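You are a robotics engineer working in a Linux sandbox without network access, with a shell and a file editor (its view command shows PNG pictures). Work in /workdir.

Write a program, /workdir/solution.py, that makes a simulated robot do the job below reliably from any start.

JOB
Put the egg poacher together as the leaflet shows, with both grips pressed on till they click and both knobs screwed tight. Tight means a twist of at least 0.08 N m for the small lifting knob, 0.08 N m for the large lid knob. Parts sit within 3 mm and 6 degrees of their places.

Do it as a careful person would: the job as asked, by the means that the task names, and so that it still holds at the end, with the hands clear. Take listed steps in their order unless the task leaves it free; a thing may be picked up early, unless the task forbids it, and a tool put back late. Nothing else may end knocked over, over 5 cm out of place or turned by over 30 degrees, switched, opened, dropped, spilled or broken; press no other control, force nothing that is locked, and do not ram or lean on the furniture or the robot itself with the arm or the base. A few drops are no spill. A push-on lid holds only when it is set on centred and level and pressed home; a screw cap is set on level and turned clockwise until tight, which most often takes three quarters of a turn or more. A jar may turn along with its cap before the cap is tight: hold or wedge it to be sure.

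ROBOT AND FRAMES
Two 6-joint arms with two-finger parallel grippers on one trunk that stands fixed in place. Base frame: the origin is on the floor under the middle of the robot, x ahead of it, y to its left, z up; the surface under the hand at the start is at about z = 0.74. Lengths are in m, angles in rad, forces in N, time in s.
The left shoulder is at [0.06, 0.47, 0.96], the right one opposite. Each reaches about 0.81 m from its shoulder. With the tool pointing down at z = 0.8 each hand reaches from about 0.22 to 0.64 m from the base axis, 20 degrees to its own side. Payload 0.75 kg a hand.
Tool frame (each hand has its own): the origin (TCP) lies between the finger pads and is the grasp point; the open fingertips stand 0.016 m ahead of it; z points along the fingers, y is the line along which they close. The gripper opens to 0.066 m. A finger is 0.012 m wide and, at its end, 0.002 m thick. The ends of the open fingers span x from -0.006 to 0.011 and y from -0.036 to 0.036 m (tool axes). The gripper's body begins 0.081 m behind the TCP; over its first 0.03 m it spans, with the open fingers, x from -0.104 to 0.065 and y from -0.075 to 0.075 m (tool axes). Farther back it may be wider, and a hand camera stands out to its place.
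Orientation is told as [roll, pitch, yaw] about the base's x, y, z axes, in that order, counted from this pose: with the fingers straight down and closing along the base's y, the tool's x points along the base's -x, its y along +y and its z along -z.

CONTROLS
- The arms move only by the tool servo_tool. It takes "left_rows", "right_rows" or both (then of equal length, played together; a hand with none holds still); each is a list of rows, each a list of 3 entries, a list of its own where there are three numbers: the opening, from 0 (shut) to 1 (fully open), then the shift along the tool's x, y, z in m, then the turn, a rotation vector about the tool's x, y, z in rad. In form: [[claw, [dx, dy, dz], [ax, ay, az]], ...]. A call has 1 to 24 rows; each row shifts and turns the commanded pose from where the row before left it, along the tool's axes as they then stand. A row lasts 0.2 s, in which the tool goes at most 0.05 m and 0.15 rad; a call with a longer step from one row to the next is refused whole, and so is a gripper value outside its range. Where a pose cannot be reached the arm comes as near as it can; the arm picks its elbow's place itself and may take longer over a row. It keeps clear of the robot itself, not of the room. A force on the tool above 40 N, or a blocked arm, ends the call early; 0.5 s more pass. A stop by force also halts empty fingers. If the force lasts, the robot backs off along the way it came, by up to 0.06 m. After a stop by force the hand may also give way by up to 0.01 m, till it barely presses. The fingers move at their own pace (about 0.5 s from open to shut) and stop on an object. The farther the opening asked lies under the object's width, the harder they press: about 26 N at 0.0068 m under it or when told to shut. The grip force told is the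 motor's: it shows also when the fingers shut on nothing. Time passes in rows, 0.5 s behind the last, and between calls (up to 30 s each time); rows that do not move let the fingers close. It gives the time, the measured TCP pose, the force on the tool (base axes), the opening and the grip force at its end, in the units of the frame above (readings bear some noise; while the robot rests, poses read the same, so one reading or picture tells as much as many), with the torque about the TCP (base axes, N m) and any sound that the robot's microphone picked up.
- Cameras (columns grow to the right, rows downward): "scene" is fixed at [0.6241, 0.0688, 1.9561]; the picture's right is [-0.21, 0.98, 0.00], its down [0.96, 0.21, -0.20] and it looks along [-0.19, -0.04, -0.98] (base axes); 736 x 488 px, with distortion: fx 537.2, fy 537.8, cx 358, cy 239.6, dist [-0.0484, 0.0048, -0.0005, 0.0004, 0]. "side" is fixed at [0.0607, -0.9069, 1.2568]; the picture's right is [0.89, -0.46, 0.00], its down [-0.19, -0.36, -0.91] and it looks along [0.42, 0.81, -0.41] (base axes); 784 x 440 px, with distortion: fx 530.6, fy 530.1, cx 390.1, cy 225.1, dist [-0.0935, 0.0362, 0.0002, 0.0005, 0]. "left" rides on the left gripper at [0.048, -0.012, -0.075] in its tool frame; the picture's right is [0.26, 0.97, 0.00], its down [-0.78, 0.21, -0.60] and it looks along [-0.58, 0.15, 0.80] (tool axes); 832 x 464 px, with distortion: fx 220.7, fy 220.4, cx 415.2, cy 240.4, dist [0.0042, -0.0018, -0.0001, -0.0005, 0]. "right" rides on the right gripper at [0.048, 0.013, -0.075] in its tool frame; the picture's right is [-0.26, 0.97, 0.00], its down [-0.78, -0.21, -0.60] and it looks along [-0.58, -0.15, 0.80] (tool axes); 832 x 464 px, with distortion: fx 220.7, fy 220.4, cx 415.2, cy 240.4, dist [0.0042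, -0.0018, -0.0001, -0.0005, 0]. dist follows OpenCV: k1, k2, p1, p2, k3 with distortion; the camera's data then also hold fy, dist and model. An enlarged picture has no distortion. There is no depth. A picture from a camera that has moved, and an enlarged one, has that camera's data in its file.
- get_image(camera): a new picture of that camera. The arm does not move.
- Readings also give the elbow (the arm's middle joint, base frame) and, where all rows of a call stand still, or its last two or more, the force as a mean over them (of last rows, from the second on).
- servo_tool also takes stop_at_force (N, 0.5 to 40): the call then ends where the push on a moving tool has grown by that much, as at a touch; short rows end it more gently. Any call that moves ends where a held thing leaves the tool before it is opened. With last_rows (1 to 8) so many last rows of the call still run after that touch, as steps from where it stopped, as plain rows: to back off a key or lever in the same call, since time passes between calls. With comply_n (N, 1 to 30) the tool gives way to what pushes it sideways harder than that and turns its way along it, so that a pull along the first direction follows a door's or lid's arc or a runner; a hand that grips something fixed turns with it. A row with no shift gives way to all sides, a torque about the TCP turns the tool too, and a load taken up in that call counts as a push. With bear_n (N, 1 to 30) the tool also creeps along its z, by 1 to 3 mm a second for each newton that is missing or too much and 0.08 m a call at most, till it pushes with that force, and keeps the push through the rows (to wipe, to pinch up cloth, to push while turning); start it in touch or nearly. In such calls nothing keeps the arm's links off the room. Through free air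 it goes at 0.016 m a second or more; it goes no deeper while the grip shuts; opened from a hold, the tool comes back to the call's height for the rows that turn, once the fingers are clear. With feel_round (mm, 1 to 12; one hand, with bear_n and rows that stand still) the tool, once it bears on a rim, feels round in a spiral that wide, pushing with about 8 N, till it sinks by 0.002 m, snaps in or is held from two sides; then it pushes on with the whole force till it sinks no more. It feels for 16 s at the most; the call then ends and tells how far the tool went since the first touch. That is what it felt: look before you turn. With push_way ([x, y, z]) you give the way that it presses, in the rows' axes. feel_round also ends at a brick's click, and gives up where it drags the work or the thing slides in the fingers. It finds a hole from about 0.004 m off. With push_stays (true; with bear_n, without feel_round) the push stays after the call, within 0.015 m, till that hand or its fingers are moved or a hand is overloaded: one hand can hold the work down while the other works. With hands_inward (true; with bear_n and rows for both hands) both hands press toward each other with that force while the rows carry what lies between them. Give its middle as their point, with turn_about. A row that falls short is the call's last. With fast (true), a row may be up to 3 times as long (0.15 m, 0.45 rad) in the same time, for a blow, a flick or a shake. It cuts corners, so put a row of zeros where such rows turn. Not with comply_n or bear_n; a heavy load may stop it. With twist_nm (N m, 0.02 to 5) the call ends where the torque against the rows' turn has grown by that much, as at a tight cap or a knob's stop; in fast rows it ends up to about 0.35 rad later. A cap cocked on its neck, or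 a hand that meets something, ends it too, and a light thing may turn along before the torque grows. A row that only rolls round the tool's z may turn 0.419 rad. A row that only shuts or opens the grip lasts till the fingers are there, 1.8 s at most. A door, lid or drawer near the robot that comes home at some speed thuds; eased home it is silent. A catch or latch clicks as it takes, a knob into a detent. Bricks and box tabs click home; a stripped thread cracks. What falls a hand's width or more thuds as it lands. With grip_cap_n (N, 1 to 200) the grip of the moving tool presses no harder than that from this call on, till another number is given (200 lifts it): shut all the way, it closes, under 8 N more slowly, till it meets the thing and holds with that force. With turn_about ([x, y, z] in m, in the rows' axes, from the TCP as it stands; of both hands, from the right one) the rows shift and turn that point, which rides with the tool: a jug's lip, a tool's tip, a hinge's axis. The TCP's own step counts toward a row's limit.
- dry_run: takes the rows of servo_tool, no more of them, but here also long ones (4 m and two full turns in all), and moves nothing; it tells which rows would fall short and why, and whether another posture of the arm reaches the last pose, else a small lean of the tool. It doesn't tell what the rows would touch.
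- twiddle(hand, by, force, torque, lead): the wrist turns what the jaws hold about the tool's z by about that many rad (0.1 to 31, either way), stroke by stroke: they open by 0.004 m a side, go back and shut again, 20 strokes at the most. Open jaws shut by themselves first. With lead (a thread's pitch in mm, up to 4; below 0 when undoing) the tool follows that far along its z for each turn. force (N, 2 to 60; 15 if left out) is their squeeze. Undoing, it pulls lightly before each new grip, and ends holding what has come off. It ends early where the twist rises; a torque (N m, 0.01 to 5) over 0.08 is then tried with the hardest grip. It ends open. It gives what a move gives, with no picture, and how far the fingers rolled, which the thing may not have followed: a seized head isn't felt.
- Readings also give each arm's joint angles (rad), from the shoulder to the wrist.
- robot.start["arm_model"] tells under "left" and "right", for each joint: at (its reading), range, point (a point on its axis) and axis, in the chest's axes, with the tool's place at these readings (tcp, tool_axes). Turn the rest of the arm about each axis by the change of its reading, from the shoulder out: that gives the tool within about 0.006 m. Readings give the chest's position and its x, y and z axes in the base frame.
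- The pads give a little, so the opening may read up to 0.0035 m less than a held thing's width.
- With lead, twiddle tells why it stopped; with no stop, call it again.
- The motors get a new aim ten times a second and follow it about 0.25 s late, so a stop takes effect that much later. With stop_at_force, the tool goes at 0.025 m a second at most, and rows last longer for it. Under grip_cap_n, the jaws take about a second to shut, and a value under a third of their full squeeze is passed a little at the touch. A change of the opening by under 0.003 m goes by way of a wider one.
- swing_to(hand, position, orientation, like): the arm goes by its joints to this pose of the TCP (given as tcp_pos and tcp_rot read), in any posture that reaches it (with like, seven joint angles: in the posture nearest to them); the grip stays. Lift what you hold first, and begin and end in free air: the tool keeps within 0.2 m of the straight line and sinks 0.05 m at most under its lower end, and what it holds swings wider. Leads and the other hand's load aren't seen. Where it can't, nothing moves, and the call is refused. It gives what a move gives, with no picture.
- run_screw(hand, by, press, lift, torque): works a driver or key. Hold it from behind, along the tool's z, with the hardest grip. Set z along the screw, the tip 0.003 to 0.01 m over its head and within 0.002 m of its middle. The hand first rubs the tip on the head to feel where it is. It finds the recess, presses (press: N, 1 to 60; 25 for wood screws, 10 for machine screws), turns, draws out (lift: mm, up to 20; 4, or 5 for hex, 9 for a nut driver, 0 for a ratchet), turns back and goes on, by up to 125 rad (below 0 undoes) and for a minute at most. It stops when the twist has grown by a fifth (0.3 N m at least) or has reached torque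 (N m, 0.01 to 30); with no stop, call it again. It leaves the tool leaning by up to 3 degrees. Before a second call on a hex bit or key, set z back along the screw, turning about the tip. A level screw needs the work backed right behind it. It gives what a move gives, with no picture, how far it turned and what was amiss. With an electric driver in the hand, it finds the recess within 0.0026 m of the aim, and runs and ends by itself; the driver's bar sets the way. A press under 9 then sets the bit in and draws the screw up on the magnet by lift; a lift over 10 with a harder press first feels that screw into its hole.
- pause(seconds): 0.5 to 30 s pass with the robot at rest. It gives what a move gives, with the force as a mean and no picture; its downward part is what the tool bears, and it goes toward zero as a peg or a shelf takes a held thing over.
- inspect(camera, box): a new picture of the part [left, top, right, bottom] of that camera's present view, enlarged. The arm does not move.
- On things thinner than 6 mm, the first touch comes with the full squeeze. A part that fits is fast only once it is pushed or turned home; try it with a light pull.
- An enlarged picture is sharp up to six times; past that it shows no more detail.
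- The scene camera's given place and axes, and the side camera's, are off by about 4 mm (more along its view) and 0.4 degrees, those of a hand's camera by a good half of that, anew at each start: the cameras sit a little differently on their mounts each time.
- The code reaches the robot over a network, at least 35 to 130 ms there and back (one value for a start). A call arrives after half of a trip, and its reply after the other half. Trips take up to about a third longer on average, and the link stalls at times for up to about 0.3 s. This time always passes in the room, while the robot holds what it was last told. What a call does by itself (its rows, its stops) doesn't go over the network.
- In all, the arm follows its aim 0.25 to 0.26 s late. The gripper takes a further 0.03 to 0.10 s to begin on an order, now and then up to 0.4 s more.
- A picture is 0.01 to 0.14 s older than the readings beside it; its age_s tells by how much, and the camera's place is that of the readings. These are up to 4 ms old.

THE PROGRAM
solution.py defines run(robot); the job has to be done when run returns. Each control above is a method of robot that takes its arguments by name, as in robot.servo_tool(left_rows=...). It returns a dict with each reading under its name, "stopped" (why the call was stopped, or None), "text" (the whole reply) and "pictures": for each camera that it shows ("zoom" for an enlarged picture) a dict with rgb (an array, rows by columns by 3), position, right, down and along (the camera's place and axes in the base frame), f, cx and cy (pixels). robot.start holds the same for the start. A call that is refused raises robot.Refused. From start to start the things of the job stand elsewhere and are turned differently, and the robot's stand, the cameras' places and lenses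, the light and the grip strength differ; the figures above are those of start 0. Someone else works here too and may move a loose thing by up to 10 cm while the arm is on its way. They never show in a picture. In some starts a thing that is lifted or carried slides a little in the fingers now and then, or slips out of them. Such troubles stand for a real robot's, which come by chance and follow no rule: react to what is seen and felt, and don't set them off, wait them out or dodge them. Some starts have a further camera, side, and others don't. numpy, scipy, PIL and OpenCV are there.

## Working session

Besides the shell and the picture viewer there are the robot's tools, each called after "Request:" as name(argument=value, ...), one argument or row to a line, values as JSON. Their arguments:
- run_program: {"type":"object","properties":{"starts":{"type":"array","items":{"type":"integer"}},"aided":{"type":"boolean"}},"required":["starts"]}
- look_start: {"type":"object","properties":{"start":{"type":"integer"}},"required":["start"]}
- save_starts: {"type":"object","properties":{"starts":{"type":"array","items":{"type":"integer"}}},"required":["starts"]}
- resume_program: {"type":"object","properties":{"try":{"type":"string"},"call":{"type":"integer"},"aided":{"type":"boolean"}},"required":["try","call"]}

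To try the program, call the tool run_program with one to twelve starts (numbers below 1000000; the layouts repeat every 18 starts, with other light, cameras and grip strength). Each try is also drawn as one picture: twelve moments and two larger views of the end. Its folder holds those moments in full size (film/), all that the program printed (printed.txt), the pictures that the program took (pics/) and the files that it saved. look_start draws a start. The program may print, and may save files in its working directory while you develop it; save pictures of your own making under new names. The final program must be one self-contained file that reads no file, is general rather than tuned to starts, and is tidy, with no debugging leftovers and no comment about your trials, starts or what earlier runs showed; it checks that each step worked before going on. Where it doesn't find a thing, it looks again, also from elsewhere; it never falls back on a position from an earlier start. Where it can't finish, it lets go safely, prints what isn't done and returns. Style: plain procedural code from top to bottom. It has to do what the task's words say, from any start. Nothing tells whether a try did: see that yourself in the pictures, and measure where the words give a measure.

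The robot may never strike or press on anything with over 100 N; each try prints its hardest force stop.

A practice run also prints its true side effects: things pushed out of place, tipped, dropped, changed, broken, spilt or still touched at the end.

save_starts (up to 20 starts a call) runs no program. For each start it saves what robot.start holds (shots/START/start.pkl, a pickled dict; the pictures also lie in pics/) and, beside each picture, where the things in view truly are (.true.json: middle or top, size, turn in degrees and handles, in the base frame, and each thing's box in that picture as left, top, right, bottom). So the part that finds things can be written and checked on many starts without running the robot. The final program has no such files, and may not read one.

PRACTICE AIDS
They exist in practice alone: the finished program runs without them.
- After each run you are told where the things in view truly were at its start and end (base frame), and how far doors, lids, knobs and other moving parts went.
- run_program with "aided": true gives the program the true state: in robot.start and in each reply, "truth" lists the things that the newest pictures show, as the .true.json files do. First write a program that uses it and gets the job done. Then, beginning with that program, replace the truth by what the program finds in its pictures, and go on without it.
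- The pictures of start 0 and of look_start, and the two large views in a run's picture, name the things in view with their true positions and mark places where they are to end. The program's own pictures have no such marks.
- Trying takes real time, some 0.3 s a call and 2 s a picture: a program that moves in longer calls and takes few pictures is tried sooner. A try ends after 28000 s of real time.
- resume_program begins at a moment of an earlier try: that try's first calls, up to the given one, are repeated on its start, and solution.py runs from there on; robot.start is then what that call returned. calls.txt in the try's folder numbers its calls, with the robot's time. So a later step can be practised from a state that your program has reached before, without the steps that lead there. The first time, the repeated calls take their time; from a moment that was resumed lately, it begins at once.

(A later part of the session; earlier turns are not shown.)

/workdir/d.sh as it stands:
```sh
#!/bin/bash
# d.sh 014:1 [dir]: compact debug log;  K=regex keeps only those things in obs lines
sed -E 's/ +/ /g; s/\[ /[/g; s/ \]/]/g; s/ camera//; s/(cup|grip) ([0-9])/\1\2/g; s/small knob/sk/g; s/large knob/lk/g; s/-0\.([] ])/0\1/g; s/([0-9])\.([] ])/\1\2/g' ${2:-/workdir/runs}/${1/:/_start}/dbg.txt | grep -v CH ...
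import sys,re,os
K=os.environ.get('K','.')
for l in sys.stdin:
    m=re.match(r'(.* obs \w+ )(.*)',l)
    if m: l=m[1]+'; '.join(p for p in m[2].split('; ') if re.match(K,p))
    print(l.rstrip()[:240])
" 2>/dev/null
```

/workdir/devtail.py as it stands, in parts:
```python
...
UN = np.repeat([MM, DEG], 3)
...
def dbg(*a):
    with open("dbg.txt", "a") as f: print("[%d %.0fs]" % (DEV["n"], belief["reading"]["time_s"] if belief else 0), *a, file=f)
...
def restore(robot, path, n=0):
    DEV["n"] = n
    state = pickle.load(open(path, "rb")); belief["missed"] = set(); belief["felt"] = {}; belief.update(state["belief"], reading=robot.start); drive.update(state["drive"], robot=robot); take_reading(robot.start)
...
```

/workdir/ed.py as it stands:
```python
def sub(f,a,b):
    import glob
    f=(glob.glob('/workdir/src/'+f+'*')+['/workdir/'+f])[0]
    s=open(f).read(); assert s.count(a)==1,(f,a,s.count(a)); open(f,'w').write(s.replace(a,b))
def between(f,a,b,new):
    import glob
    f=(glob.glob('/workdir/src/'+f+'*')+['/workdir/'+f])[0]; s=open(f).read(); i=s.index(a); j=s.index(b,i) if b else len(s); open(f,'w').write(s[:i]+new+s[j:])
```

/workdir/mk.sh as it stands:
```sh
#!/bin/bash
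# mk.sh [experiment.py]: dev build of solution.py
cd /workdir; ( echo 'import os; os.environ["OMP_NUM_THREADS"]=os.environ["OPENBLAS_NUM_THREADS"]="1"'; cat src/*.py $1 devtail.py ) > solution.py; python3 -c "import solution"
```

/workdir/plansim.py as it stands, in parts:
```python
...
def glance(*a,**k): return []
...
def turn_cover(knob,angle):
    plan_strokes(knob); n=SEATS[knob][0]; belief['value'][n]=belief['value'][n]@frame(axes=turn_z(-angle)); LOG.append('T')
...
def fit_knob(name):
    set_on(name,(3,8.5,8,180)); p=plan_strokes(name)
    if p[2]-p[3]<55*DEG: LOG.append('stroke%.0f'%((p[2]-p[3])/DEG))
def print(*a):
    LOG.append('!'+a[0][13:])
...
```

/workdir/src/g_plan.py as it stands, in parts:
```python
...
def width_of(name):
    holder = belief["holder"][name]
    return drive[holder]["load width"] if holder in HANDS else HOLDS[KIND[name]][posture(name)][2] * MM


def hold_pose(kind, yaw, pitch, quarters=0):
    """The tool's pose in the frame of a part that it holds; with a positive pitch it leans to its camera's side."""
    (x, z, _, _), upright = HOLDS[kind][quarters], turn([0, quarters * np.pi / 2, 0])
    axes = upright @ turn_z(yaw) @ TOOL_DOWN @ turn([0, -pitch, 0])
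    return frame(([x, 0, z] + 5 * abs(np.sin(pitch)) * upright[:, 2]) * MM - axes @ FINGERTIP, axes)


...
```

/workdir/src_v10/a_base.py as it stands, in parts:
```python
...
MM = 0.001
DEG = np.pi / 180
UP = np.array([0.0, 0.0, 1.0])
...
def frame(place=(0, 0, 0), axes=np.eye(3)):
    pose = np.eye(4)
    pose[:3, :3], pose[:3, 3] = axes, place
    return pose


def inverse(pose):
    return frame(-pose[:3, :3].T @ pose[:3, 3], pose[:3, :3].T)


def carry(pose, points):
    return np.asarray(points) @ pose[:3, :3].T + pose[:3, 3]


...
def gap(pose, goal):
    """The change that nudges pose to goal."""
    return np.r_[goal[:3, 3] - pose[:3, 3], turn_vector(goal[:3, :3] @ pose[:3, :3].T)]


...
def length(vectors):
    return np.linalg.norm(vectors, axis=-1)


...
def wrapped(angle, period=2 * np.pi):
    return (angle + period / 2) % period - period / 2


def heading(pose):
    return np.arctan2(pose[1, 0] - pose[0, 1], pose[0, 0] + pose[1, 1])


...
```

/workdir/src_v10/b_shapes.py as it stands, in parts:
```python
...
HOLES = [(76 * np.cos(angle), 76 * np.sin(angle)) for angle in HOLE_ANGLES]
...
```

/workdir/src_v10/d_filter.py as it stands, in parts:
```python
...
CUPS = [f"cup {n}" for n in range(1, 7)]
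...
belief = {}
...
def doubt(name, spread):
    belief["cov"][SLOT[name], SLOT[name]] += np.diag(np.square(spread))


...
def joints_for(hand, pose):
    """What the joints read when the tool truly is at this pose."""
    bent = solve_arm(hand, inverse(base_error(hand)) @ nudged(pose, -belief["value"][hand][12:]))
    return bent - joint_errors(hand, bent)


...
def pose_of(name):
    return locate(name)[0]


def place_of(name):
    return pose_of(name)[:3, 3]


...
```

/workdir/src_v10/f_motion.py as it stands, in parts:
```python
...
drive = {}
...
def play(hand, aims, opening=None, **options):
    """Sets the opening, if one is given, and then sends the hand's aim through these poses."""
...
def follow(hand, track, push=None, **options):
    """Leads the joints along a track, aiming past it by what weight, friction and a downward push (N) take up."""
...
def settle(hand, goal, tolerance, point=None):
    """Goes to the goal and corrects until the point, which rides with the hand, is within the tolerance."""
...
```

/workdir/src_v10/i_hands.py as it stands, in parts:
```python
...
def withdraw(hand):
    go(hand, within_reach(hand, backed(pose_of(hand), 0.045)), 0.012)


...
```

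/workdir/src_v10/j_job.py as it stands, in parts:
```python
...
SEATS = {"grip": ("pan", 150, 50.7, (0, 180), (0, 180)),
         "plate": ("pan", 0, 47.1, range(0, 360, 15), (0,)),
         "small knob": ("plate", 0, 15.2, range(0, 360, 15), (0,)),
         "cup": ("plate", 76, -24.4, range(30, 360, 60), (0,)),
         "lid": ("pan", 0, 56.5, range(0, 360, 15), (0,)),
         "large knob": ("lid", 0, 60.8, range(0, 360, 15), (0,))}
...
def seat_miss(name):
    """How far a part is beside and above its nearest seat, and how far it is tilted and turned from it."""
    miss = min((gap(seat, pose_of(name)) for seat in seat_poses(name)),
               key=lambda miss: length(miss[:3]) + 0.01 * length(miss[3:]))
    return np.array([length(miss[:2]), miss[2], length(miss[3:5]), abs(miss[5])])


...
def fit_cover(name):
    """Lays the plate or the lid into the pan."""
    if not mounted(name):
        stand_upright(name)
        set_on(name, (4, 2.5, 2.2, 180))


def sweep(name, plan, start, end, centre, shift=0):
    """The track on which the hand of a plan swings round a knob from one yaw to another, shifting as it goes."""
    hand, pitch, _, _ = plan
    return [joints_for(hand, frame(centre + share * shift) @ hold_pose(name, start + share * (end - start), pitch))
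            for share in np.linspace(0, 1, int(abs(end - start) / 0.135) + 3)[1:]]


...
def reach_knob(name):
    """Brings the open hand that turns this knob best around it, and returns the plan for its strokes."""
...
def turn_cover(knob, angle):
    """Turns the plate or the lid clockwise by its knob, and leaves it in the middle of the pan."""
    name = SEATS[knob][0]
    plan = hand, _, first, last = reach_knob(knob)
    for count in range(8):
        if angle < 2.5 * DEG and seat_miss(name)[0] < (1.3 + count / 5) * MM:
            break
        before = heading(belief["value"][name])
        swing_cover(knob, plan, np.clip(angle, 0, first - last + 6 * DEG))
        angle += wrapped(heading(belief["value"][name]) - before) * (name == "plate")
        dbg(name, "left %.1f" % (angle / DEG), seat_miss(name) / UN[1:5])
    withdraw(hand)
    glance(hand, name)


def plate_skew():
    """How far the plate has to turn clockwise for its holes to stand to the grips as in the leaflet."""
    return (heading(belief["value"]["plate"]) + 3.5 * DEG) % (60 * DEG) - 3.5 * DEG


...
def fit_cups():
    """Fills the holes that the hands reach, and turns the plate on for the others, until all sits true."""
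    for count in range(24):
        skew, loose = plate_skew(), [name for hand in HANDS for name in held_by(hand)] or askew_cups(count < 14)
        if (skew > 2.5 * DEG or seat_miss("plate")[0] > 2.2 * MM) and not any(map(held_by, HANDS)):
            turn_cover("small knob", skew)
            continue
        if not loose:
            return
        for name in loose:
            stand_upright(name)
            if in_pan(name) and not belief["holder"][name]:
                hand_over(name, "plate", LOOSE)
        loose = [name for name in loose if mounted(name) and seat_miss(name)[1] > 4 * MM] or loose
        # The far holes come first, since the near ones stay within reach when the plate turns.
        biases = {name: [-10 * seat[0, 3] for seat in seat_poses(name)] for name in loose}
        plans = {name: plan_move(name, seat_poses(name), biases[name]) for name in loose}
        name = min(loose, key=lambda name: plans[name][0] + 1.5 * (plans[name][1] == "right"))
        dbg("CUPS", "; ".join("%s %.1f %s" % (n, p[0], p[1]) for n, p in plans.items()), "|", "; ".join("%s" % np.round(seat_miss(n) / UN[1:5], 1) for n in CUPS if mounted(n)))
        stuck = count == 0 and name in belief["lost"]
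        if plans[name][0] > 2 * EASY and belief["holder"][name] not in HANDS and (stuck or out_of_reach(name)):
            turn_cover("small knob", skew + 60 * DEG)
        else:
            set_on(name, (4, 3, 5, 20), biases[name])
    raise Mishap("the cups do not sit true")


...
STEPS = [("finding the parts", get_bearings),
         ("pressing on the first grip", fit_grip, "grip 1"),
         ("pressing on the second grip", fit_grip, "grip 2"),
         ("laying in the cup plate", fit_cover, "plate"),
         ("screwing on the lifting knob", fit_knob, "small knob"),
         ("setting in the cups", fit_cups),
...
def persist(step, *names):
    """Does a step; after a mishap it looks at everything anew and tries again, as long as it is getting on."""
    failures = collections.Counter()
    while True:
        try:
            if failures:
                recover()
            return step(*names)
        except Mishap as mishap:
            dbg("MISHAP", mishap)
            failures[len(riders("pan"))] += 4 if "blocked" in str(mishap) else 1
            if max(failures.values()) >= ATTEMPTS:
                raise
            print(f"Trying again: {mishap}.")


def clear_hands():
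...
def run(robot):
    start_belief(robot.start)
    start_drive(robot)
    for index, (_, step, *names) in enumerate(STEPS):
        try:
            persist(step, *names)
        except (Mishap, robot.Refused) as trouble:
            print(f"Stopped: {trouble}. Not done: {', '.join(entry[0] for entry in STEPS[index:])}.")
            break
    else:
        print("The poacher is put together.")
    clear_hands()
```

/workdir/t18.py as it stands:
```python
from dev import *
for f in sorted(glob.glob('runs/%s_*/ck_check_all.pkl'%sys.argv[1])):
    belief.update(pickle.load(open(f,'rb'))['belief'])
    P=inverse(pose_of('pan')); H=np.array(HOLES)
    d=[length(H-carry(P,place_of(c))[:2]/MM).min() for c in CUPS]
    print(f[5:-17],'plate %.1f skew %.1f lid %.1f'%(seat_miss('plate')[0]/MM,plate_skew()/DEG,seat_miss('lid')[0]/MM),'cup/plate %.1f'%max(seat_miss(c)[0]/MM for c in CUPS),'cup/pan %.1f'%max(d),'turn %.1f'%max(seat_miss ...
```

```bash
cd /workdir && cp -r src src_v11 && python3 - <<'E'
from ed import *
sub('j_','''    for count in range(8):
        if angle < 2.5 * DEG and seat_miss(name)[0] < (1.3 + count / 5) * MM:
            break
        before''','''    for count in range(8):
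        before''')
sub('j_','''seat_miss(name) / UN[1:5])
    withdraw(hand)
    glance(hand, name)''','''seat_miss(name) / UN[1:5])
        if angle < 2.5 * DEG and seat_miss(name)[0] < (1.5 + count / 5) * MM:
            break
    withdraw(hand)
    glance(hand, name)''')
sub('j_','''def plate_skew():
    """How far the plate has to turn clockwise for its holes to stand to the grips as in the leaflet."""
    return (heading(belief["value"]["plate"]) + 3.5 * DEG) % (60 * DEG) - 3.5 * DEG
''','''def plate_skew(overshoot=3.5 * DEG):
    """How far the plate has to turn clockwise for its holes to stand to the grips as in the leaflet.

    It is never turned back, since that could undo its knob.
    """
    return (heading(belief["value"]["plate"]) + overshoot) % (60 * DEG) - overshoot


def cup_stray():
    """How far the worst cup is off its place in the pan, with its own play and the plate's taken together."""
    places = carry(inverse(pose_of("pan")), [place_of(name) for name in CUPS])
    return length(places[:, None, :2] - np.array(HOLES) * MM).min(1).max()
''')
sub('j_','''        if not loose:
            return
        for name in loose:''','''        if not loose:
            dbg("STRAY %.1f" % (cup_stray() / MM))
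            if cup_stray() < 2.7 * MM or count >= 12:
                return
            turn_cover("small knob", plate_skew(0.6 * DEG))
            continue
        for name in loose:''')
sub('j_','''        except Mishap as mishap:
            print(f"The {hand} hand is not clear: {mishap}.")''','''        except Exception as trouble:
            print(f"The {hand} hand is not clear: {trouble}.")''')
sub('j_','''        except (Mishap, robot.Refused) as trouble:
''','''        except Exception as trouble:
            dbg(traceback.format_exc())
''')
E
cat > e_tmp.py <<'E'
def run(robot):
    import glob
    t = robot.start["time_s"]
    for s, n, ts in (("491238", 467, 672), ("79678", 516, 682), ("313014", 507, 742), ("78627", 500, 677)):
        if abs(t - ts) < 2.4:
            restore(robot, '/workdir/runs/032_start%s/ck_fit_lid.pkl' % s, n)
    for e in STEPS[5:]: persist(*e[1:])
    clear_hands()
E
./mk.sh e_tmp.py
```

```text
(no output)
```

Request:
resume_program(
  try="032_start79678",
  call=516,
)

```text
start 79678: the program ran to its end; ended at 906 s after 142 calls; force stops 0; side effects: none; picture: runs/034_start79678/film.png
truly, at the start (base frame, m): poaching pan middle [0.522, 0.021, 0.784], turned -92.0 degrees; cup plate middle [0.587, 0.421, 0.764], turned -50.0 degrees; poaching cup middle [0.36, 0.342, 0.776], turned 88.0 degrees; poaching cup middle [0.357, 0.242, 0.776], turned 88.0 degrees; poaching cup middle [0.329, 0.15, 0.776], turned 18.0 degrees; poaching cup middle [0.345, -0.088, 0.776], turned -92.0 degrees; poaching cup middle [0.341, -0.188, 0.776], turned -92.0 degrees; poaching cup middle [0.338, -0.288, 0.776], turned -92.0 degrees; poacher lid middle [0.511, -0.297, 0.787], turned -92.0 degrees;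 pan grip middle [0.376, 0.486, 0.761], turned 157.0 degrees; pan grip middle [0.338, -0.378, 0.763], turned -92.0 degrees; small lifting knob middle [0.323, 0.052, 0.765], turned -26.0 degrees; large lid knob middle [0.346, -0.009, 0.766], turned -92.0 degrees; long beech board middle [0.477, 0.023, 0.746], turned -92.0 degrees
truly, at the end (base frame, m): poaching pan middle [0.515, 0.026, 0.784], turned -92.0 degrees; cup plate middle [0.514, 0.025, 0.811], turned 88.0 degrees; poaching cup middle [0.555, 0.089, 0.799], turned 59.0 degrees; poaching cup middle [0.549, -0.041, 0.799], turned -63.0 degrees; poaching cup middle [0.591, 0.022, 0.799], turned -1.0 degrees; poaching cup middle [0.44, 0.03, 0.799], turned 177.0 degrees; poaching cup middle [0.48, 0.092, 0.799], turned 118.0 degrees; poaching cup middle [0.474, -0.038, 0.799], turned -121.0 degrees; poacher lid middle [0.514, 0.028, 0.844], turned -138.0 degrees; pan grip middle [0.52, 0.176, 0.814], turned 88.0 degrees; pan grip middle [0.509, -0.124, 0.814], turned 88.0 degrees; small lifting knob middle [0.514, 0.025, 0.827], turned 167.0 degrees; large lid knob middle [0.514, 0.028, 0.884], turned -137.0 degrees; long beech board middle [0.477, 0.023, 0.746], turned -92.0 degrees
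```

```bash
cd /workdir && ./d.sh 034:79678 | grep -E "STRAY|swung|plate left|MISS|FINAL" | cut -c1-240; python3 t18.py 034
```

```text
[516 683s] STRAY 3.5
[528 701s] swung0 d [1.4 -1 8.7 -0.8 -0.8 1] F [-6.8, 4.1, -1.6] [0.11, -0.05, 0.1] w 0.0241
[530 704s] swung d [-0.2 -0.6 5.1 0.3 0.1 -0.3] F [-5.1, 3.7, -1.5] [0.01, 0.01, 0.06] w 0.0241
[534 707s] plate left -0.4 [1.04 0.86 0.31 0.4]
[537 710s] STRAY 2.2
[574 750s] MISS lid [1.47 0.55 0.24 1.03]
[604 783s] MISS lk [0.15 3.19 0.39 0.46]
[658 906s] FINAL plate [0.8 0.3 0.3 0.4]; lid [1.8 0.3 0.2 6.3]; grip1 [0.1 1 0.4 0.6]; grip2 [0.3 0 0.2 0.3]; cup1 [1 -0.1 0.2 1.8]; cup2 [1 0.1 0.3 0.4]; cup3 [0.5 0 0.3 1.6]; cup4 [1 0.5 0.1 1.2]; cup5 [0.9 0.3 0.4 0.6]; cup6 [2 0.4 0.4 
034_start79678 plate 0.8 skew -0.4 lid 1.8 cup/plate 2.0 cup/pan 2.0 turn 1.8
```

```bash
cd /workdir && cat > t22.py <<'E'
import glob,re,sys
for r in sorted(glob.glob('runs/%s_*'%sys.argv[1])):
    t=open(r+'/dbg.txt').read(); out=[]
    for part in t.split('STEP fit_knob')[1:]:
        part=part.split('STEP ')[0]; s=[]; stop=False
        for l in part.splitlines():
            if 'torque grew' in l: stop=True
            m=re.search(r'stroke (-?\d+) of (\d+)',l)
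            if m: s.append((int(m[1]),stop)); stop=False
        g=re.findall(r'gap (-?[\d.]+)',part)
        out.append('%4d %-22s gap %s'%(sum(a for a,_ in s),' '.join('%d%s'%(a,'*'*b) for a,b in s[-4:]),g[-1] if g else ''))
    print('%-16s'%r[5:],' | '.join(out))
E
python3 t22.py '03[0-4]'
```

```text
030_start17270   2171 140 139 79* 3*         gap -0.12 | 1108 140 140 108* 22*       gap 0.20
030_start190077  2144 99 100 48* 2*          gap -0.18 | 1115 101 100 85* 27*        gap 0.25
030_start216588  2164 120 119 3* 2*          gap -0.16 | 1078 120 120 119* 1*        gap 0.42
030_start257454  2166 120 121 120* 3*        gap -0.15 | 1103 119 119 19* 10*        gap 0.29
030_start331495  2161 110 110 74* 4*         gap -0.27 | 1085 121 120 120* 3*        gap 0.21
030_start461206  2164 111 111 68* 3*         gap -0.14 | 1097 110 110 101* 2*        gap 0.38
030_start483277  2180 110 110 78* 13*        gap -0.21
030_start864335  2170 110 110 78* 2*         gap -0.20 | 1109 110 109 100* 25*       gap 0.21
030_start86669   2190 119 120 17* 16*        gap -0.40 | 1114 130 129 47* 32*        gap 0.30
030_start900596  2177 89 89 14* 21*          gap -0.13 | 1083 100 98 84* 7*          gap 0.30
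030_start905079  2186 130 129 90* 24*        gap -0.21 | 1096 139 139 117* 6*        gap 0.17
030_start942139  2175 110 110 76* 13*        gap -0.18
031_start151263  2166 120 119 119* 16*       gap -0.13 | 1094 120 120 10* 6*         gap 0.39
031_start157792  2181 150 149 84* 5*         gap -0.49 | 1085 149 150 37* 3*         gap 0.02
031_start165508  2172 110 109 81* 4*         gap -0.12 | 1118 120 120 19* 19*        gap 0.24
031_start393266  2150 89 90 89* 2*           gap -0.15 | 1115 90 89 17* 27*          gap 0.21
031_start420995  2165 109 109 85* 3*         gap -0.17 | 1120 110 110 101* 25*       gap 0.19
031_start526542  2154 120 119 4* 1*          gap -0.17 | 1116 120 120 5* 29*         gap 0.48
031_start5786    2189 139 140 78* 15*        gap -0.30 | 1092 139 139 115* 3*        gap 0.17
031_start693247  2174 109 110 83* 4*         gap -0.27 | 1094 109 110 98* 12*        gap 0.26
031_start704845  2159 110 109 79* 1*         gap -0.14 | 1094 110 110 97* 7*         gap 0.31
031_start730175  2166 90 89 15* 3*           gap -0.16 | 1131 100 100 94* 41*        gap 0.10
031_start730742  
031_start836619  2173 90 89 17* 3*           gap -0.12 | 1074 99 99 81* 2*           gap 0.32
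032_start173670  2180 120 120 16* 6*         gap -0.18 | 1097 119 118 20* 9*         gap 0.42
032_start197585  2172 119 119 21* 1*         gap -0.14 | 1125 120 119 32* 20*        gap 0.32
032_start313014  2210 120 120 17* 35*        gap -0.13 | 1080 120 119 120* 4*        gap 0.28
032_start357296  2165 89 90 15* 2*           gap -0.19 | 1130 100 99 98* 38*         gap 0.16
032_start400399  2174 111 110 70* 11*        gap -0.31 | 1098 109 109 100* 12*       gap 0.12
032_start491238  2158 120 120 120* 1*        gap -0.23 | 1109 119 119 32* 2*         gap 0.23
032_start713255  2154 91 90 81* 2*           gap -0.17 | 1103 90 90 21* 2*           gap 0.15
032_start730742  2179 90 89 17* 5*           gap -0.12 | 1098 99 100 89* 18*         gap 0.20
032_start78627   2182 130 130 105* 4*        gap -0.20 | 1101 130 130 42* 19*        gap 0.43
032_start79678   2166 110 110 79* 3*         gap -0.16 | 1109 120 120 15* 17*        gap 0.23
032_start801531  2172 121 120 3* 6*          gap -0.25 | 1104 119 118 17* 18*        gap 0.25
032_start966046  2183 149 149 76* 14*        gap -0.23 | 1088 150 150 34* 5*         gap 0.40
033_start1       2164 110 110 75* 4*         gap -0.16 | 1089 109 110 100* 2*        gap 0.21
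033_start11      2170 100 100 68* 3*         gap -0.22 | 1083 108 109 92* 14*        gap 0.29
033_start12      2195 120 119 15* 24*        gap -0.13 | 1121 110 111 95* 30*        gap 0.15
033_start13      2160 110 110 68* 5*         gap -0.24 | 1111 109 109 109* 18*       gap 0.21
033_start15      2179 90 90 16* 3*           gap -0.17 | 1114 101 100 79* 31*        gap 0.07
033_start17      2155 120 120 120* 1*        gap -0.21 | 1109 120 120 28* 4*         gap 0.34
033_start2       2178 90 90 4* 17*           gap -0.16 | 1108 109 109 104* 19*       gap 0.22
033_start3       2200 130 129 94* 33*        gap -0.23 | 1118 130 131 56* 20*        gap 0.22
033_start5       2177 89 88 25* 16*          gap -0.18 | 1098 90 90 86* 20*          gap 0.27
033_start6       2181 119 120 17* 12*        gap -0.21 | 1104 119 119 18* 17*        gap 0.37
033_start8       2176 140 139 73* 3*         gap -0.16 | 1094 140 140 115* 4*        gap 0.31
033_start9       2153 119 118 8* 3*          gap -0.18 | 1086 118 118 17* 3*         gap 0.22
034_start79678   1095 119 119 17* 4*         gap 0.34
```

```bash
cd /workdir && cat > e_tmp.py <<'E'
def breakaway(name):
    plan = hand, pitch, first, last = reach_knob(name)
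    mid = (first + last) / 2
    for opening in (width_of(name) + 14 * MM, 0):
        centre = place_of(name)
        settle(hand, frame(centre + 0.018 * UP) @ hold_pose(name, mid, pitch), 2.5 * MM)
        settle(hand, frame(centre) @ hold_pose(name, mid, pitch), 1.2 * MM)
        before = pose_of(hand); base = SEATS[name][0]; b0 = heading(pose_of(base))
        r = follow(hand, [joints_for(hand, frame(centre) @ hold_pose(name, mid, pitch))], 5 * (opening == 0), opening=opening)
        for a in [0, 1, 2, 3, 4, 5, 6, 7, 8, 10, 12, 14, 17, 20, 24, 28]:
            r = follow(hand, [joints_for(hand, frame(centre) @ hold_pose(name, mid + a * DEG, pitch))], 5 * (opening == 0))
            F, T = np.array(r[hand + "_force"]), np.array(r[hand + "_ft_torque"])
            dbg("BRK", name, opening == 0, a, "turned %.1f" % (gap(before, pose_of(hand))[5] / DEG), "Tz %.2f axis %.3f" % (T[2], (T + np.cross(place_of(hand) - centre, F))[2]), F)
        play(hand, [], opening=width_of(name) + 14 * MM)
        doubt(base, [0, 0, 0, 0, 0, 15 * DEG]); glance(hand, base)
        dbg("BRK base turned %.1f" % (wrapped(heading(pose_of(base)) - b0) / DEG))
    withdraw(hand)
def run(robot):
    restore(robot, '/workdir/runs/032_start79678/ck_fit_lid.pkl', 516)
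    persist(*STEPS[5][1:])
    breakaway("small knob")
    fit_cover("lid"); fit_knob("large knob")
    breakaway("large knob")
    clear_hands()
E
./mk.sh e_tmp.py
```

```text
(no output)
```

Request:
resume_program(
  try="032_start79678",
  call=516,
)

```text
start 79678: the program ran to its end; ended at 1034 s after 259 calls; force stops 0; side effects: none; picture: runs/035_start79678/film.png
truly, at the start (base frame, m): poaching pan middle [0.522, 0.021, 0.784], turned -92.0 degrees; cup plate middle [0.587, 0.421, 0.764], turned -50.0 degrees; poaching cup middle [0.36, 0.342, 0.776], turned 88.0 degrees; poaching cup middle [0.357, 0.242, 0.776], turned 88.0 degrees; poaching cup middle [0.329, 0.15, 0.776], turned 18.0 degrees; poaching cup middle [0.345, -0.088, 0.776], turned -92.0 degrees; poaching cup middle [0.341, -0.188, 0.776], turned -92.0 degrees; poaching cup middle [0.338, -0.288, 0.776], turned -92.0 degrees; poacher lid middle [0.511, -0.297, 0.787], turned -92.0 degrees; pan grip middle [0.376, 0.486, 0.761], turned 157.0 degrees; pan grip middle [0.338, -0.378, 0.763], turned -92.0 degrees; small lifting knob middle [0.323, 0.052, 0.765], turned -26.0 degrees; large lid knob middle [0.346, -0.009, 0.766], turned -92.0 degrees; long beech board middle [0.477, 0.023, 0.746], turned -92.0 degrees
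truly, at the end (base frame, m): poaching pan middle [0.517, 0.025, 0.784], turned -92.0 degrees; cup plate middle [0.516, 0.026, 0.811], turned 89.0 degrees; poaching cup middle [0.556, 0.09, 0.799], turned 61.0 degrees; poaching cup middle [0.552, -0.04, 0.799], turned -63.0 degrees; poaching cup middle [0.592, 0.024, 0.799], turned 0.0 degrees; poaching cup middle [0.442, 0.029, 0.799], turned 178.0 degrees; poaching cup middle [0.48, 0.092, 0.799], turned 119.0 degrees; poaching cup middle [0.477, -0.038, 0.799], turned -121.0 degrees; poacher lid middle [0.516, 0.026, 0.844], turned -155.0 degrees; pan grip middle [0.522, 0.175, 0.814], turned 88.0 degrees; pan grip middle [0.512, -0.125, 0.814], turned 89.0 degrees; small lifting knob middle [0.516, 0.026, 0.827], turned -165.0 degrees; large lid knob middle [0.516, 0.026, 0.884], turned -112.0 degrees; long beech board middle [0.477, 0.023, 0.746], turned -92.0 degrees
```

```bash
cd /workdir && ./d.sh 035:79678 | grep -E "BRK|stroke|Error" | cut -c1-100
```

```text
[567 748s] BRK sk False 0 turned 0.2 Tz -0.02 axis -0.032 [5.2 -4.1 -2.1]
[568 749s] BRK sk False 1 turned 0.8 Tz -0.02 axis -0.031 [2.7 -1.1 -2.1]
[569 750s] BRK sk False 2 turned 2.2 Tz 0.03 axis 0.028 [0.3 0.2 -2.2]
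[570 751s] BRK sk False 3 turned 3.0 Tz -0.01 axis -0.006 [-1.3 1.3 -1.9]
[571 752s] BRK sk False 4 turned 4.1 Tz -0.05 axis -0.048 [-1.2 2.3 1.2]
[572 752s] BRK sk False 5 turned 5.2 Tz -0.05 axis -0.043 [-3 3.8 1.2]
[573 754s] BRK sk False 6 turned 6.0 Tz -0.02 axis -0.033 [3.8 -3 -2.4]
[574 754s] BRK sk False 7 turned 7.1 Tz 0.01 axis -0.001 [1.3 0.7 -0.5]
[575 756s] BRK sk False 8 turned 8.1 Tz -0.04 axis -0.032 [-3.4 4 0.8]
[576 756s] BRK sk False 10 turned 10.1 Tz 0.01 axis 0.007 [0.5 0.1 -0.1]
[577 758s] BRK sk False 12 turned 12.2 Tz -0.04 axis -0.044 [-2.8 4.3 2.3]
[578 758s] BRK sk False 14 turned 14.0 Tz -0.02 axis -0.018 [-4.1 4.6 1.5]
[579 760s] BRK sk False 17 turned 17.2 Tz -0.01 axis -0.015 [-1.9 3.1 1.5]
[580 760s] BRK sk False 20 turned 20.2 Tz -0.01 axis -0.018 [-2.5 4.4 1.1]
[581 761s] BRK sk False 24 turned 23.8 Tz -0.04 axis -0.058 [-3.1 4.8 0.8]
[582 762s] BRK sk False 28 turned 27.8 Tz -0.01 axis -0.024 [-4 4.1 0.7]
[585 763s] BRK base turned -0.3
[590 771s] BRK sk True 0 turned 0.2 Tz -0.17 axis -0.172 [-0.1 0.5 8.7]
[591 772s] BRK sk True 1 turned 0.8 Tz -0.14 axis -0.140 [-4.4 4.5 7.2]
[592 773s] BRK sk True 2 turned 1.9 Tz -0.16 axis -0.167 [-1 2.3 10.1]
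[593 774s] BRK sk True 3 turned 3.4 Tz -0.18 axis -0.180 [-1.5 1.5 6.5]
[594 775s] BRK sk True 4 turned 4.3 Tz -0.19 axis -0.189 [-4.1 3.7 7.7]
[595 776s] BRK sk True 5 turned 5.1 Tz -0.12 axis -0.127 [-0.3 1.4 10.5]
[596 777s] BRK sk True 6 turned 6.1 Tz -0.17 axis -0.178 [-1.4 2.4 8.4]
[597 778s] BRK sk True 7 turned 7.1 Tz -0.20 axis -0.203 [-0.5 0.8 8.3]
[598 779s] BRK sk True 8 turned 8.3 Tz -0.17 axis -0.172 [0.2 0.1 7.4]
[599 780s] BRK sk True 10 turned 10.1 Tz -0.19 axis -0.201 [-2.9 3.8 7]
[600 781s] BRK sk True 12 turned 12.1 Tz -0.14 axis -0.158 [-1.7 3.9 6.8]
[601 782s] BRK sk True 14 turned 14.2 Tz -0.15 axis -0.157 [-2.5 2.7 6]
[602 783s] BRK sk True 17 turned 17.2 Tz -0.19 axis -0.200 [-3 3.2 7.4]
[603 784s] BRK sk True 20 turned 20.0 Tz -0.10 axis -0.119 [-1.9 3.7 8]
[604 785s] BRK sk True 24 turned 24.2 Tz -0.09 axis -0.111 [-4.4 4.8 8.9]
[605 786s] BRK sk True 28 turned 28.4 Tz -0.06 axis -0.081 [-4.1 4.2 8.6]
[608 787s] BRK base turned 0.7
[680 878s] stroke 120 of 120 [-7.1, 3.4, -0.4] [-0.09, -0.18, 0.11] 0.0385
[684 890s] stroke 119 of 120 [-6.1, 3.6, 0.6] [0.09, -0.01, 0.15] 0.0384
[688 901s] stroke 120 of 120 [-7.7, 3.7, 0.2] [-0.03, -0.09, 0.12] 0.0383
[692 912s] stroke 120 of 120 [-8.2, 4.0, 1.9] [-0.18, 0.07, 0.12] 0.0382
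[696 923s] stroke 119 of 120 [-8.4, 4.5, 1.1] [-0.21, -0.14, 0.11] 0.0381
[700 934s] stroke 120 of 120 [-8.5, 3.5, 2.4] [0.0, 0.02, 0.08] 0.0384
[704 945s] stroke 120 of 120 [-7.7, 4.9, 0.8] [-0.19, -0.05, 0.12] 0.0382
[708 956s] stroke 120 of 120 [-6.7, 5.3, 0.6] [0.04, 0.04, 0.12] 0.0385
[712 968s] stroke 119 of 120 [-7.2, 4.1, 4.1] [-0.06, -0.23, 0.19] 0.0383
[716 972s] stroke 18 of 120 [-0.7, 3.9, -1.3] [-0.07, -0.16, -0.15] 0.0383
[720 977s] stroke 17 of 120 [-2.0, 4.2, -1.9] [-0.02, -0.2, -0.15] 0.0377
[732 990s] BRK lk False 0 turned 0.3 Tz 0.01 axis 0.009 [2.7 -2.5 -0.6]
[733 991s] BRK lk False 1 turned 1.6 Tz -0.03 axis -0.042 [2.8 -2.9 -1.5]
[734 992s] BRK lk False 2 turned 2.4 Tz -0.05 axis -0.075 [2.6 0.3 -2.2]
[735 993s] BRK lk False 3 turned 3.5 Tz -0.01 axis -0.007 [-1 1.2 -1.8]
[736 994s] BRK lk False 4 turned 4.4 Tz -0.06 axis -0.052 [-3 4 -0.9]
[737 995s] BRK lk False 5 turned 5.2 Tz -0.01 axis -0.007 [-1.1 1.5 1.6]
[738 996s] BRK lk False 6 turned 6.2 Tz -0.01 axis -0.002 [-3.5 4 1.5]
[739 997s] BRK lk False 7 turned 7.4 Tz 0.01 axis -0.000 [1 0.2 -1.9]
[740 998s] BRK lk False 8 turned 8.5 Tz -0.03 axis -0.035 [0.1 0.8 -2.5]
[741 999s] BRK lk False 10 turned 10.3 Tz -0.04 axis -0.046 [-2.5 4.6 1.2]
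[742 1000s] BRK lk False 12 turned 12.6 Tz -0.03 axis -0.029 [-3.5 4.4 -0.4]
[743 1001s] BRK lk False 14 turned 14.5 Tz -0.04 axis -0.044 [-3.1 4.1 -0.1]
[744 1002s] BRK lk False 17 turned 17.4 Tz -0.08 axis -0.097 [-2.1 4.9 0.7]
[745 1002s] BRK lk False 20 turned 20.2 Tz -0.04 axis -0.059 [-2.6 5.3 0.4]
[746 1004s] BRK lk False 24 turned 24.2 Tz -0.02 axis -0.030 [-2.5 3.6 0.8]
[747 1004s] BRK lk False 28 turned 28.0 Tz -0.05 axis -0.063 [-2.6 3.4 1.2]
[750 1005s] BRK base turned -1.5
[755 1013s] BRK lk True 0 turned 0.0 Tz 0.00 axis 0.003 [-0.7 0.3 6.2]
[756 1014s] BRK lk True 1 turned 1.2 Tz -0.14 axis -0.150 [2.6 -0.9 8.9]
[757 1015s] BRK lk True 2 turned 2.0 Tz -0.20 axis -0.201 [3.6 -3.5 5.4]
[758 1016s] BRK lk True 3 turned 2.8 Tz -0.16 axis -0.162 [4.3 -3.8 6.7]
[759 1016s] BRK lk True 4 turned 3.7 Tz -0.16 axis -0.166 [-0.3 1.2 4.8]
[760 1018s] BRK lk True 5 turned 4.9 Tz -0.22 axis -0.222 [0.4 0 5.2]
[761 1018s] BRK lk True 6 turned 5.9 Tz -0.22 axis -0.224 [-0.9 1.4 5.9]
[762 1019s] BRK lk True 7 turned 7.0 Tz -0.19 axis -0.191 [-1 0.9 7.8]
[763 1020s] BRK lk True 8 turned 8.1 Tz -0.18 axis -0.178 [-1 0.4 6.5]
[764 1021s] BRK lk True 10 turned 9.9 Tz -0.19 axis -0.202 [0.6 1.2 5.5]
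[765 1022s] BRK lk True 12 turned 12.0 Tz -0.14 axis -0.150 [-1.2 2.2 6.7]
[766 1023s] BRK lk True 14 turned 13.8 Tz -0.24 axis -0.247 [0.7 0.5 5.2]
[767 1024s] BRK lk True 17 turned 17.0 Tz -0.14 axis -0.156 [-0.9 2.5 6.5]
[768 1025s] BRK lk True 20 turned 19.9 Tz -0.18 axis -0.195 [-0.6 2.2 6.5]
[769 1026s] BRK lk True 24 turned 24.0 Tz -0.13 axis -0.144 [0.1 1.7 6.6]
[770 1027s] BRK lk True 28 turned 27.7 Tz -0.09 axis -0.100 [-0.7 1.4 7.2]
[773 1028s] BRK base turned -6.1
```

```bash
cd /workdir && cat > e_tmp.py <<'E'
def breakaway(name):
    plan = hand, pitch, first, last = reach_knob(name)
    mid = (first + last) / 2 - 30 * DEG
    A = [0, 2, 5, 10, 15, 20, 25, 30, 35, 40, 50, 60, 70]
    for opening in (width_of(name) + 14 * MM, 0):
        centre = place_of(name)
        settle(hand, frame(centre + 0.018 * UP) @ hold_pose(name, mid, pitch), 2.5 * MM)
        settle(hand, frame(centre) @ hold_pose(name, mid, pitch), 1.2 * MM)
        before = pose_of(hand); base = SEATS[name][0]; b0 = heading(pose_of(base)); p = 0
        r = follow(hand, [joints_for(hand, frame(centre) @ hold_pose(name, mid, pitch))], 2 * (opening == 0), opening=opening)
        for a in A + A[-2::-1] + [-3, -6, -9]:
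            follow(hand, sweep(name, plan, mid + p * DEG, mid + a * DEG, centre), 2 * (opening == 0)); p = a
            rs = [drive["robot"].pause(seconds=0.5) for _ in range(2)]
            F, T = (np.mean([r[hand + k] for r in rs], 0) for k in ("_force", "_ft_torque"))
            dbg("BRK", name, opening == 0, a, "turned %.1f" % (gap(before, pose_of(hand))[5] / DEG), "axis %.3f" % ((T + np.cross(place_of(hand) - centre, F))[2]), F)
        play(hand, [], opening=width_of(name) + 14 * MM)
        doubt(base, [0, 0, 0, 0, 0, 15 * DEG]); glance(hand, base)
        dbg("BRK base turned %.1f" % (wrapped(heading(pose_of(base)) - b0) / DEG))
    withdraw(hand)
def run(robot):
    restore(robot, '/workdir/runs/032_start79678/ck_fit_lid.pkl', 516)
    breakaway("small knob")
    clear_hands()
E
./mk.sh e_tmp.py
```

```text
(no output)
```

Request:
resume_program(
  try="032_start79678",
  call=516,
)

```text
start 79678: the program ran to its end; ended at 899 s after 189 calls; force stops 0; side effects: none; picture: runs/036_start79678/film.png
truly, at the start (base frame, m): poaching pan middle [0.522, 0.021, 0.784], turned -92.0 degrees; cup plate middle [0.587, 0.421, 0.764], turned -50.0 degrees; poaching cup middle [0.36, 0.342, 0.776], turned 88.0 degrees; poaching cup middle [0.357, 0.242, 0.776], turned 88.0 degrees; poaching cup middle [0.329, 0.15, 0.776], turned 18.0 degrees; poaching cup middle [0.345, -0.088, 0.776], turned -92.0 degrees; poaching cup middle [0.341, -0.188, 0.776], turned -92.0 degrees; poaching cup middle [0.338, -0.288, 0.776], turned -92.0 degrees; poacher lid middle [0.511, -0.297, 0.787], turned -92.0 degrees; pan grip middle [0.376, 0.486, 0.761], turned 157.0 degrees; pan grip middle [0.338, -0.378, 0.763], turned -92.0 degrees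; small lifting knob middle [0.323, 0.052, 0.765], turned -26.0 degrees; large lid knob middle [0.346, -0.009, 0.766], turned -92.0 degrees; long beech board middle [0.477, 0.023, 0.746], turned -92.0 degrees
truly, at the end (base frame, m): poaching pan middle [0.518, 0.024, 0.784], turned -92.0 degrees; cup plate middle [0.518, 0.024, 0.811], turned 140.0 degrees; poaching cup middle [0.492, 0.095, 0.799], turned 111.0 degrees; poaching cup middle [0.592, 0.011, 0.799], turned -11.0 degrees; poaching cup middle [0.567, 0.083, 0.799], turned 51.0 degrees; poaching cup middle [0.469, -0.033, 0.799], turned -131.0 degrees; poaching cup middle [0.444, 0.037, 0.799], turned 170.0 degrees; poaching cup middle [0.544, -0.048, 0.799], turned -70.0 degrees; poacher lid middle [0.511, -0.297, 0.787], turned -92.0 degrees; pan grip middle [0.523, 0.173, 0.814], turned 88.0 degrees; pan grip middle [0.514, -0.126, 0.814], turned 89.0 degrees; small lifting knob middle [0.518, 0.024, 0.827], turned -141.0 degrees; large lid knob middle [0.346, -0.009, 0.766], turned -92.0 degrees; long beech board middle [0.477, 0.023, 0.746], turned -92.0 degrees
```

```bash
cd /workdir && ./d.sh 036:79678 | grep -E "BRK.*False" | awk '{print $6,$8,$10}' > /tmp/a; ./d.sh 036:79678 | grep -E "BRK.*True" | awk '{print $8,$10,$11,$12,$13}' > /tmp/b; paste /tmp/a /tmp/b; ./d.sh 036:79678 | grep "base turned"
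```

```text
0 -0.0 -0.048	-0.4 0.039 [-1.7 1.3 3.95]
2 2.2 -0.090	1.5 -0.201 [6.95 -4 -1.25]
5 5.1 -0.149	4.3 -0.230 [6.55 -3.4 -0.65]
10 9.7 -0.107	9.1 -0.147 [5.75 -3.05 -1.4]
15 15.4 -0.080	14.3 -0.116 [5.75 -3.55 -0.8]
20 20.3 -0.127	19.0 -0.149 [6.15 -3.65 -1.55]
25 25.2 -0.068	24.9 -0.042 [5.5 -3.45 -1.35]
30 30.3 -0.051	29.8 -0.003 [5.2 -4.35 -1.5]
35 35.5 -0.042	35.3 -0.041 [-3.85 5.2 5.25]
40 40.6 -0.010	40.4 -0.053 [-2.3 3.35 3.25]
50 50.9 -0.034	50.3 -0.072 [-3.85 4.95 4.65]
60 60.8 -0.003	60.6 -0.098 [-4.05 5.15 4.45]
70 70.8 -0.046	70.0 -0.127 [-2.5 3.9 2.9]
60 60.8 0.062	60.5 0.071 [3.5 -5.15 -0.4]
50 50.8 0.002	50.6 0.113 [2.6 -5.35 -0.75]
40 40.6 0.030	40.1 0.047 [4.05 -5.55 -0.65]
35 35.7 0.023	35.0 0.034 [3.55 -4.65 0]
30 30.6 -0.021	29.8 -0.008 [4.15 -4.65 0.15]
25 25.2 0.024	24.6 0.051 [-4.6 3.9 5.3]
20 20.4 0.083	19.3 0.113 [-4.2 3.9 5.25]
15 15.4 0.070	14.5 0.131 [-4.8 3.1 4.2]
10 10.1 0.060	9.4 0.164 [-3.95 3.35 4.8]
5 4.8 -0.023	4.7 0.228 [-4.85 3.2 4.45]
2 2.3 0.088	1.5 0.221 [-5.35 4.2 5]
0 0.2 0.092	-0.5 0.183 [-4.8 3.5 4.65]
-3 -2.9 0.066	-3.2 0.284 [-3.15 1.5 4.15]
-6 -5.9 0.100	-6.0 0.303 [-4.65 2.7 4.35]
-9 -8.9 0.011	-9.2 0.269 [-4.8 3.05 4.45]
[612 794s] BRK base turned 0.0
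[703 893s] BRK base turned -7.6
```

```bash
cd /workdir && python3 - <<'E'
s=open('e_tmp.py').read()
s=s.replace('mid = (first + last) / 2 - 30 * DEG','mid = (first + last) / 2 - 10 * DEG').replace('A = [0, 2, 5, 10, 15, 20, 25, 30, 35, 40, 50, 60, 70]','A = [0, 2, 5, 10, 15, 20, 25, 30, 40, 50]').replace('[-3, -6, -9]','[-3, -6, -10, -15, -20, -30]').replace('2 * (opening == 0)','4 * (opening == 0)')
s=s.replace('    breakaway("small knob")\n','    h0 = heading(pose_of("lid")); fit_cover("lid"); dbg("BRK lid carried by %.1f" % (wrapped(heading(pose_of("lid")) - h0) / DEG)); fit_knob("large knob"); breakaway("large knob")\n')
open('e_tmp.py','w').write(s)
E
./mk.sh e_tmp.py
```

```text
(no output)
```

Request:
resume_program(
  try="032_start79678",
  call=516,
)

```text
start 79678: the program ran to its end; ended at 1057 s after 283 calls; force stops 0; side effects: none; picture: runs/037_start79678/film.png
truly, at the start (base frame, m): poaching pan middle [0.522, 0.021, 0.784], turned -92.0 degrees; cup plate middle [0.587, 0.421, 0.764], turned -50.0 degrees; poaching cup middle [0.36, 0.342, 0.776], turned 88.0 degrees; poaching cup middle [0.357, 0.242, 0.776], turned 88.0 degrees; poaching cup middle [0.329, 0.15, 0.776], turned 18.0 degrees; poaching cup middle [0.345, -0.088, 0.776], turned -92.0 degrees; poaching cup middle [0.341, -0.188, 0.776], turned -92.0 degrees; poaching cup middle [0.338, -0.288, 0.776], turned -92.0 degrees; poacher lid middle [0.511, -0.297, 0.787], turned -92.0 degrees; pan grip middle [0.376, 0.486, 0.761], turned 157.0 degrees; pan grip middle [0.338, -0.378, 0.763], turned -92.0 degrees; small lifting knob middle [0.323, 0.052, 0.765], turned -26.0 degrees; large lid knob middle [0.346, -0.009, 0.766], turned -92.0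 degrees; long beech board middle [0.477, 0.023, 0.746], turned -92.0 degrees
truly, at the end (base frame, m): poaching pan middle [0.516, 0.023, 0.784], turned -92.0 degrees; cup plate middle [0.515, 0.024, 0.811], turned 147.0 degrees; poaching cup middle [0.481, 0.091, 0.799], turned 119.0 degrees; poaching cup middle [0.59, 0.02, 0.799], turned -4.0 degrees; poaching cup middle [0.556, 0.088, 0.799], turned 58.0 degrees; poaching cup middle [0.473, -0.038, 0.799], turned -123.0 degrees; poaching cup middle [0.44, 0.028, 0.799], turned 177.0 degrees; poaching cup middle [0.549, -0.044, 0.799], turned -63.0 degrees; poacher lid middle [0.515, 0.023, 0.844], turned 179.0 degrees; pan grip middle [0.523, 0.173, 0.814], turned 87.0 degrees; pan grip middle [0.51, -0.126, 0.814], turned 88.0 degrees; small lifting knob middle [0.515, 0.024, 0.827], turned -134.0 degrees; large lid knob middle [0.515, 0.023, 0.884], turned -167.0 degrees; long beech board middle [0.477, 0.023, 0.746], turned -92.0 degrees
```

```bash
cd /workdir && ./d.sh 037:79678 | grep -E "BRK.*False" | awk '{print $6,$8,$10}' > /tmp/a; ./d.sh 037:79678 | grep -E "BRK.*True" | awk '{print $8,$10,$11,$12,$13}' > /tmp/b; paste /tmp/a /tmp/b; ./d.sh 037:79678 | grep -E "base turned|carried|stroke"
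```

```text
0 0.7 -0.032	-0.5 0.209 [-3.55 2.85 5.85]
2 2.6 -0.055	1.4 -0.131 [5.85 -4.5 0.85]
5 5.7 -0.040	4.5 -0.176 [6.05 -3.45 1.55]
10 10.7 -0.046	9.7 -0.095 [4.9 -4.35 1.55]
15 15.5 -0.029	14.7 -0.147 [-2.75 4 5.75]
20 20.7 -0.061	20.0 -0.139 [-1.8 2.95 5.7]
25 25.1 -0.067	24.8 -0.126 [-1.75 3.05 5.4]
30 30.3 -0.073	29.9 -0.102 [-3.5 4.3 6.95]
40 40.3 -0.058	39.8 -0.104 [-2.45 3.85 5.85]
50 50.5 -0.108	49.9 -0.109 [-2.85 5.1 5.7]
40 40.6 0.063	40.2 0.119 [3.9 -5.45 1.8]
30 30.5 0.063	30.4 0.089 [3.1 -5.55 1.35]
25 25.9 0.066	25.1 0.118 [3.75 -4.6 0.4]
20 20.7 0.001	20.0 0.114 [3.75 -5.9 1.1]
15 15.8 0.044	14.8 0.129 [4.2 -4.7 1.7]
10 10.8 -0.002	9.9 0.045 [3.95 -4.85 2.7]
5 5.6 0.048	4.8 0.103 [-4.25 3.15 6.3]
2 2.7 0.037	1.7 0.175 [-4.35 2.4 6.05]
0 0.6 0.035	-0.3 0.169 [-5.1 2.9 5.35]
-3 -2.1 0.069	-3.2 0.235 [-4.15 3.1 5.1]
-6 -5.3 0.067	-6.3 0.238 [-3.15 1.75 4.9]
-10 -9.6 0.062	-10.0 0.271 [-4.25 2.5 5.3]
-15 -14.5 0.070	-15.0 0.271 [-3.8 2.35 4.6]
-20 -19.6 0.096	-20.1 0.297 [-4.4 2.15 4.8]
-30 -29.0 0.120	-30.0 0.317 [-4.85 1.85 5.65]
[547 714s] BRK lid carried by -30.6
[585 765s] stroke 120 of 120 [-8.9, 4.4, -0.9] [-0.21, -0.1, 0.12] 0.0382
[589 776s] stroke 119 of 120 [-7.7, 4.2, 1.3] [-0.1, 0.13, 0.03] 0.0381
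[593 787s] stroke 120 of 120 [-8.8, 5.5, 1.7] [-0.04, -0.06, 0.07] 0.0384
[597 798s] stroke 120 of 120 [-7.2, 4.4, -0.6] [-0.21, -0.29, 0.12] 0.0383
[601 809s] stroke 120 of 120 [-8.0, 4.5, 1.8] [0.01, -0.15, 0.1] 0.038
[605 820s] stroke 120 of 120 [-7.7, 3.7, 1.5] [-0.11, -0.15, 0.12] 0.0381
[609 831s] stroke 120 of 120 [-8.6, 4.2, 0.4] [-0.13, -0.21, 0.09] 0.0381
[613 842s] stroke 119 of 120 [-7.1, 3.1, 1.1] [0.01, -0.05, 0.09] 0.0382
[617 854s] stroke 119 of 120 [-7.8, 3.6, 3.5] [-0.17, -0.22, 0.25] 0.0383
[621 858s] stroke 11 of 120 [-4.2, 6.4, -2.7] [-0.04, -0.04, -0.08] 0.0382
[625 863s] stroke 18 of 120 [-0.5, 4.0, -2.1] [-0.15, -0.22, -0.15] 0.0373
[716 962s] BRK base turned -2.6
[797 1050s] BRK base turned -6.6
```

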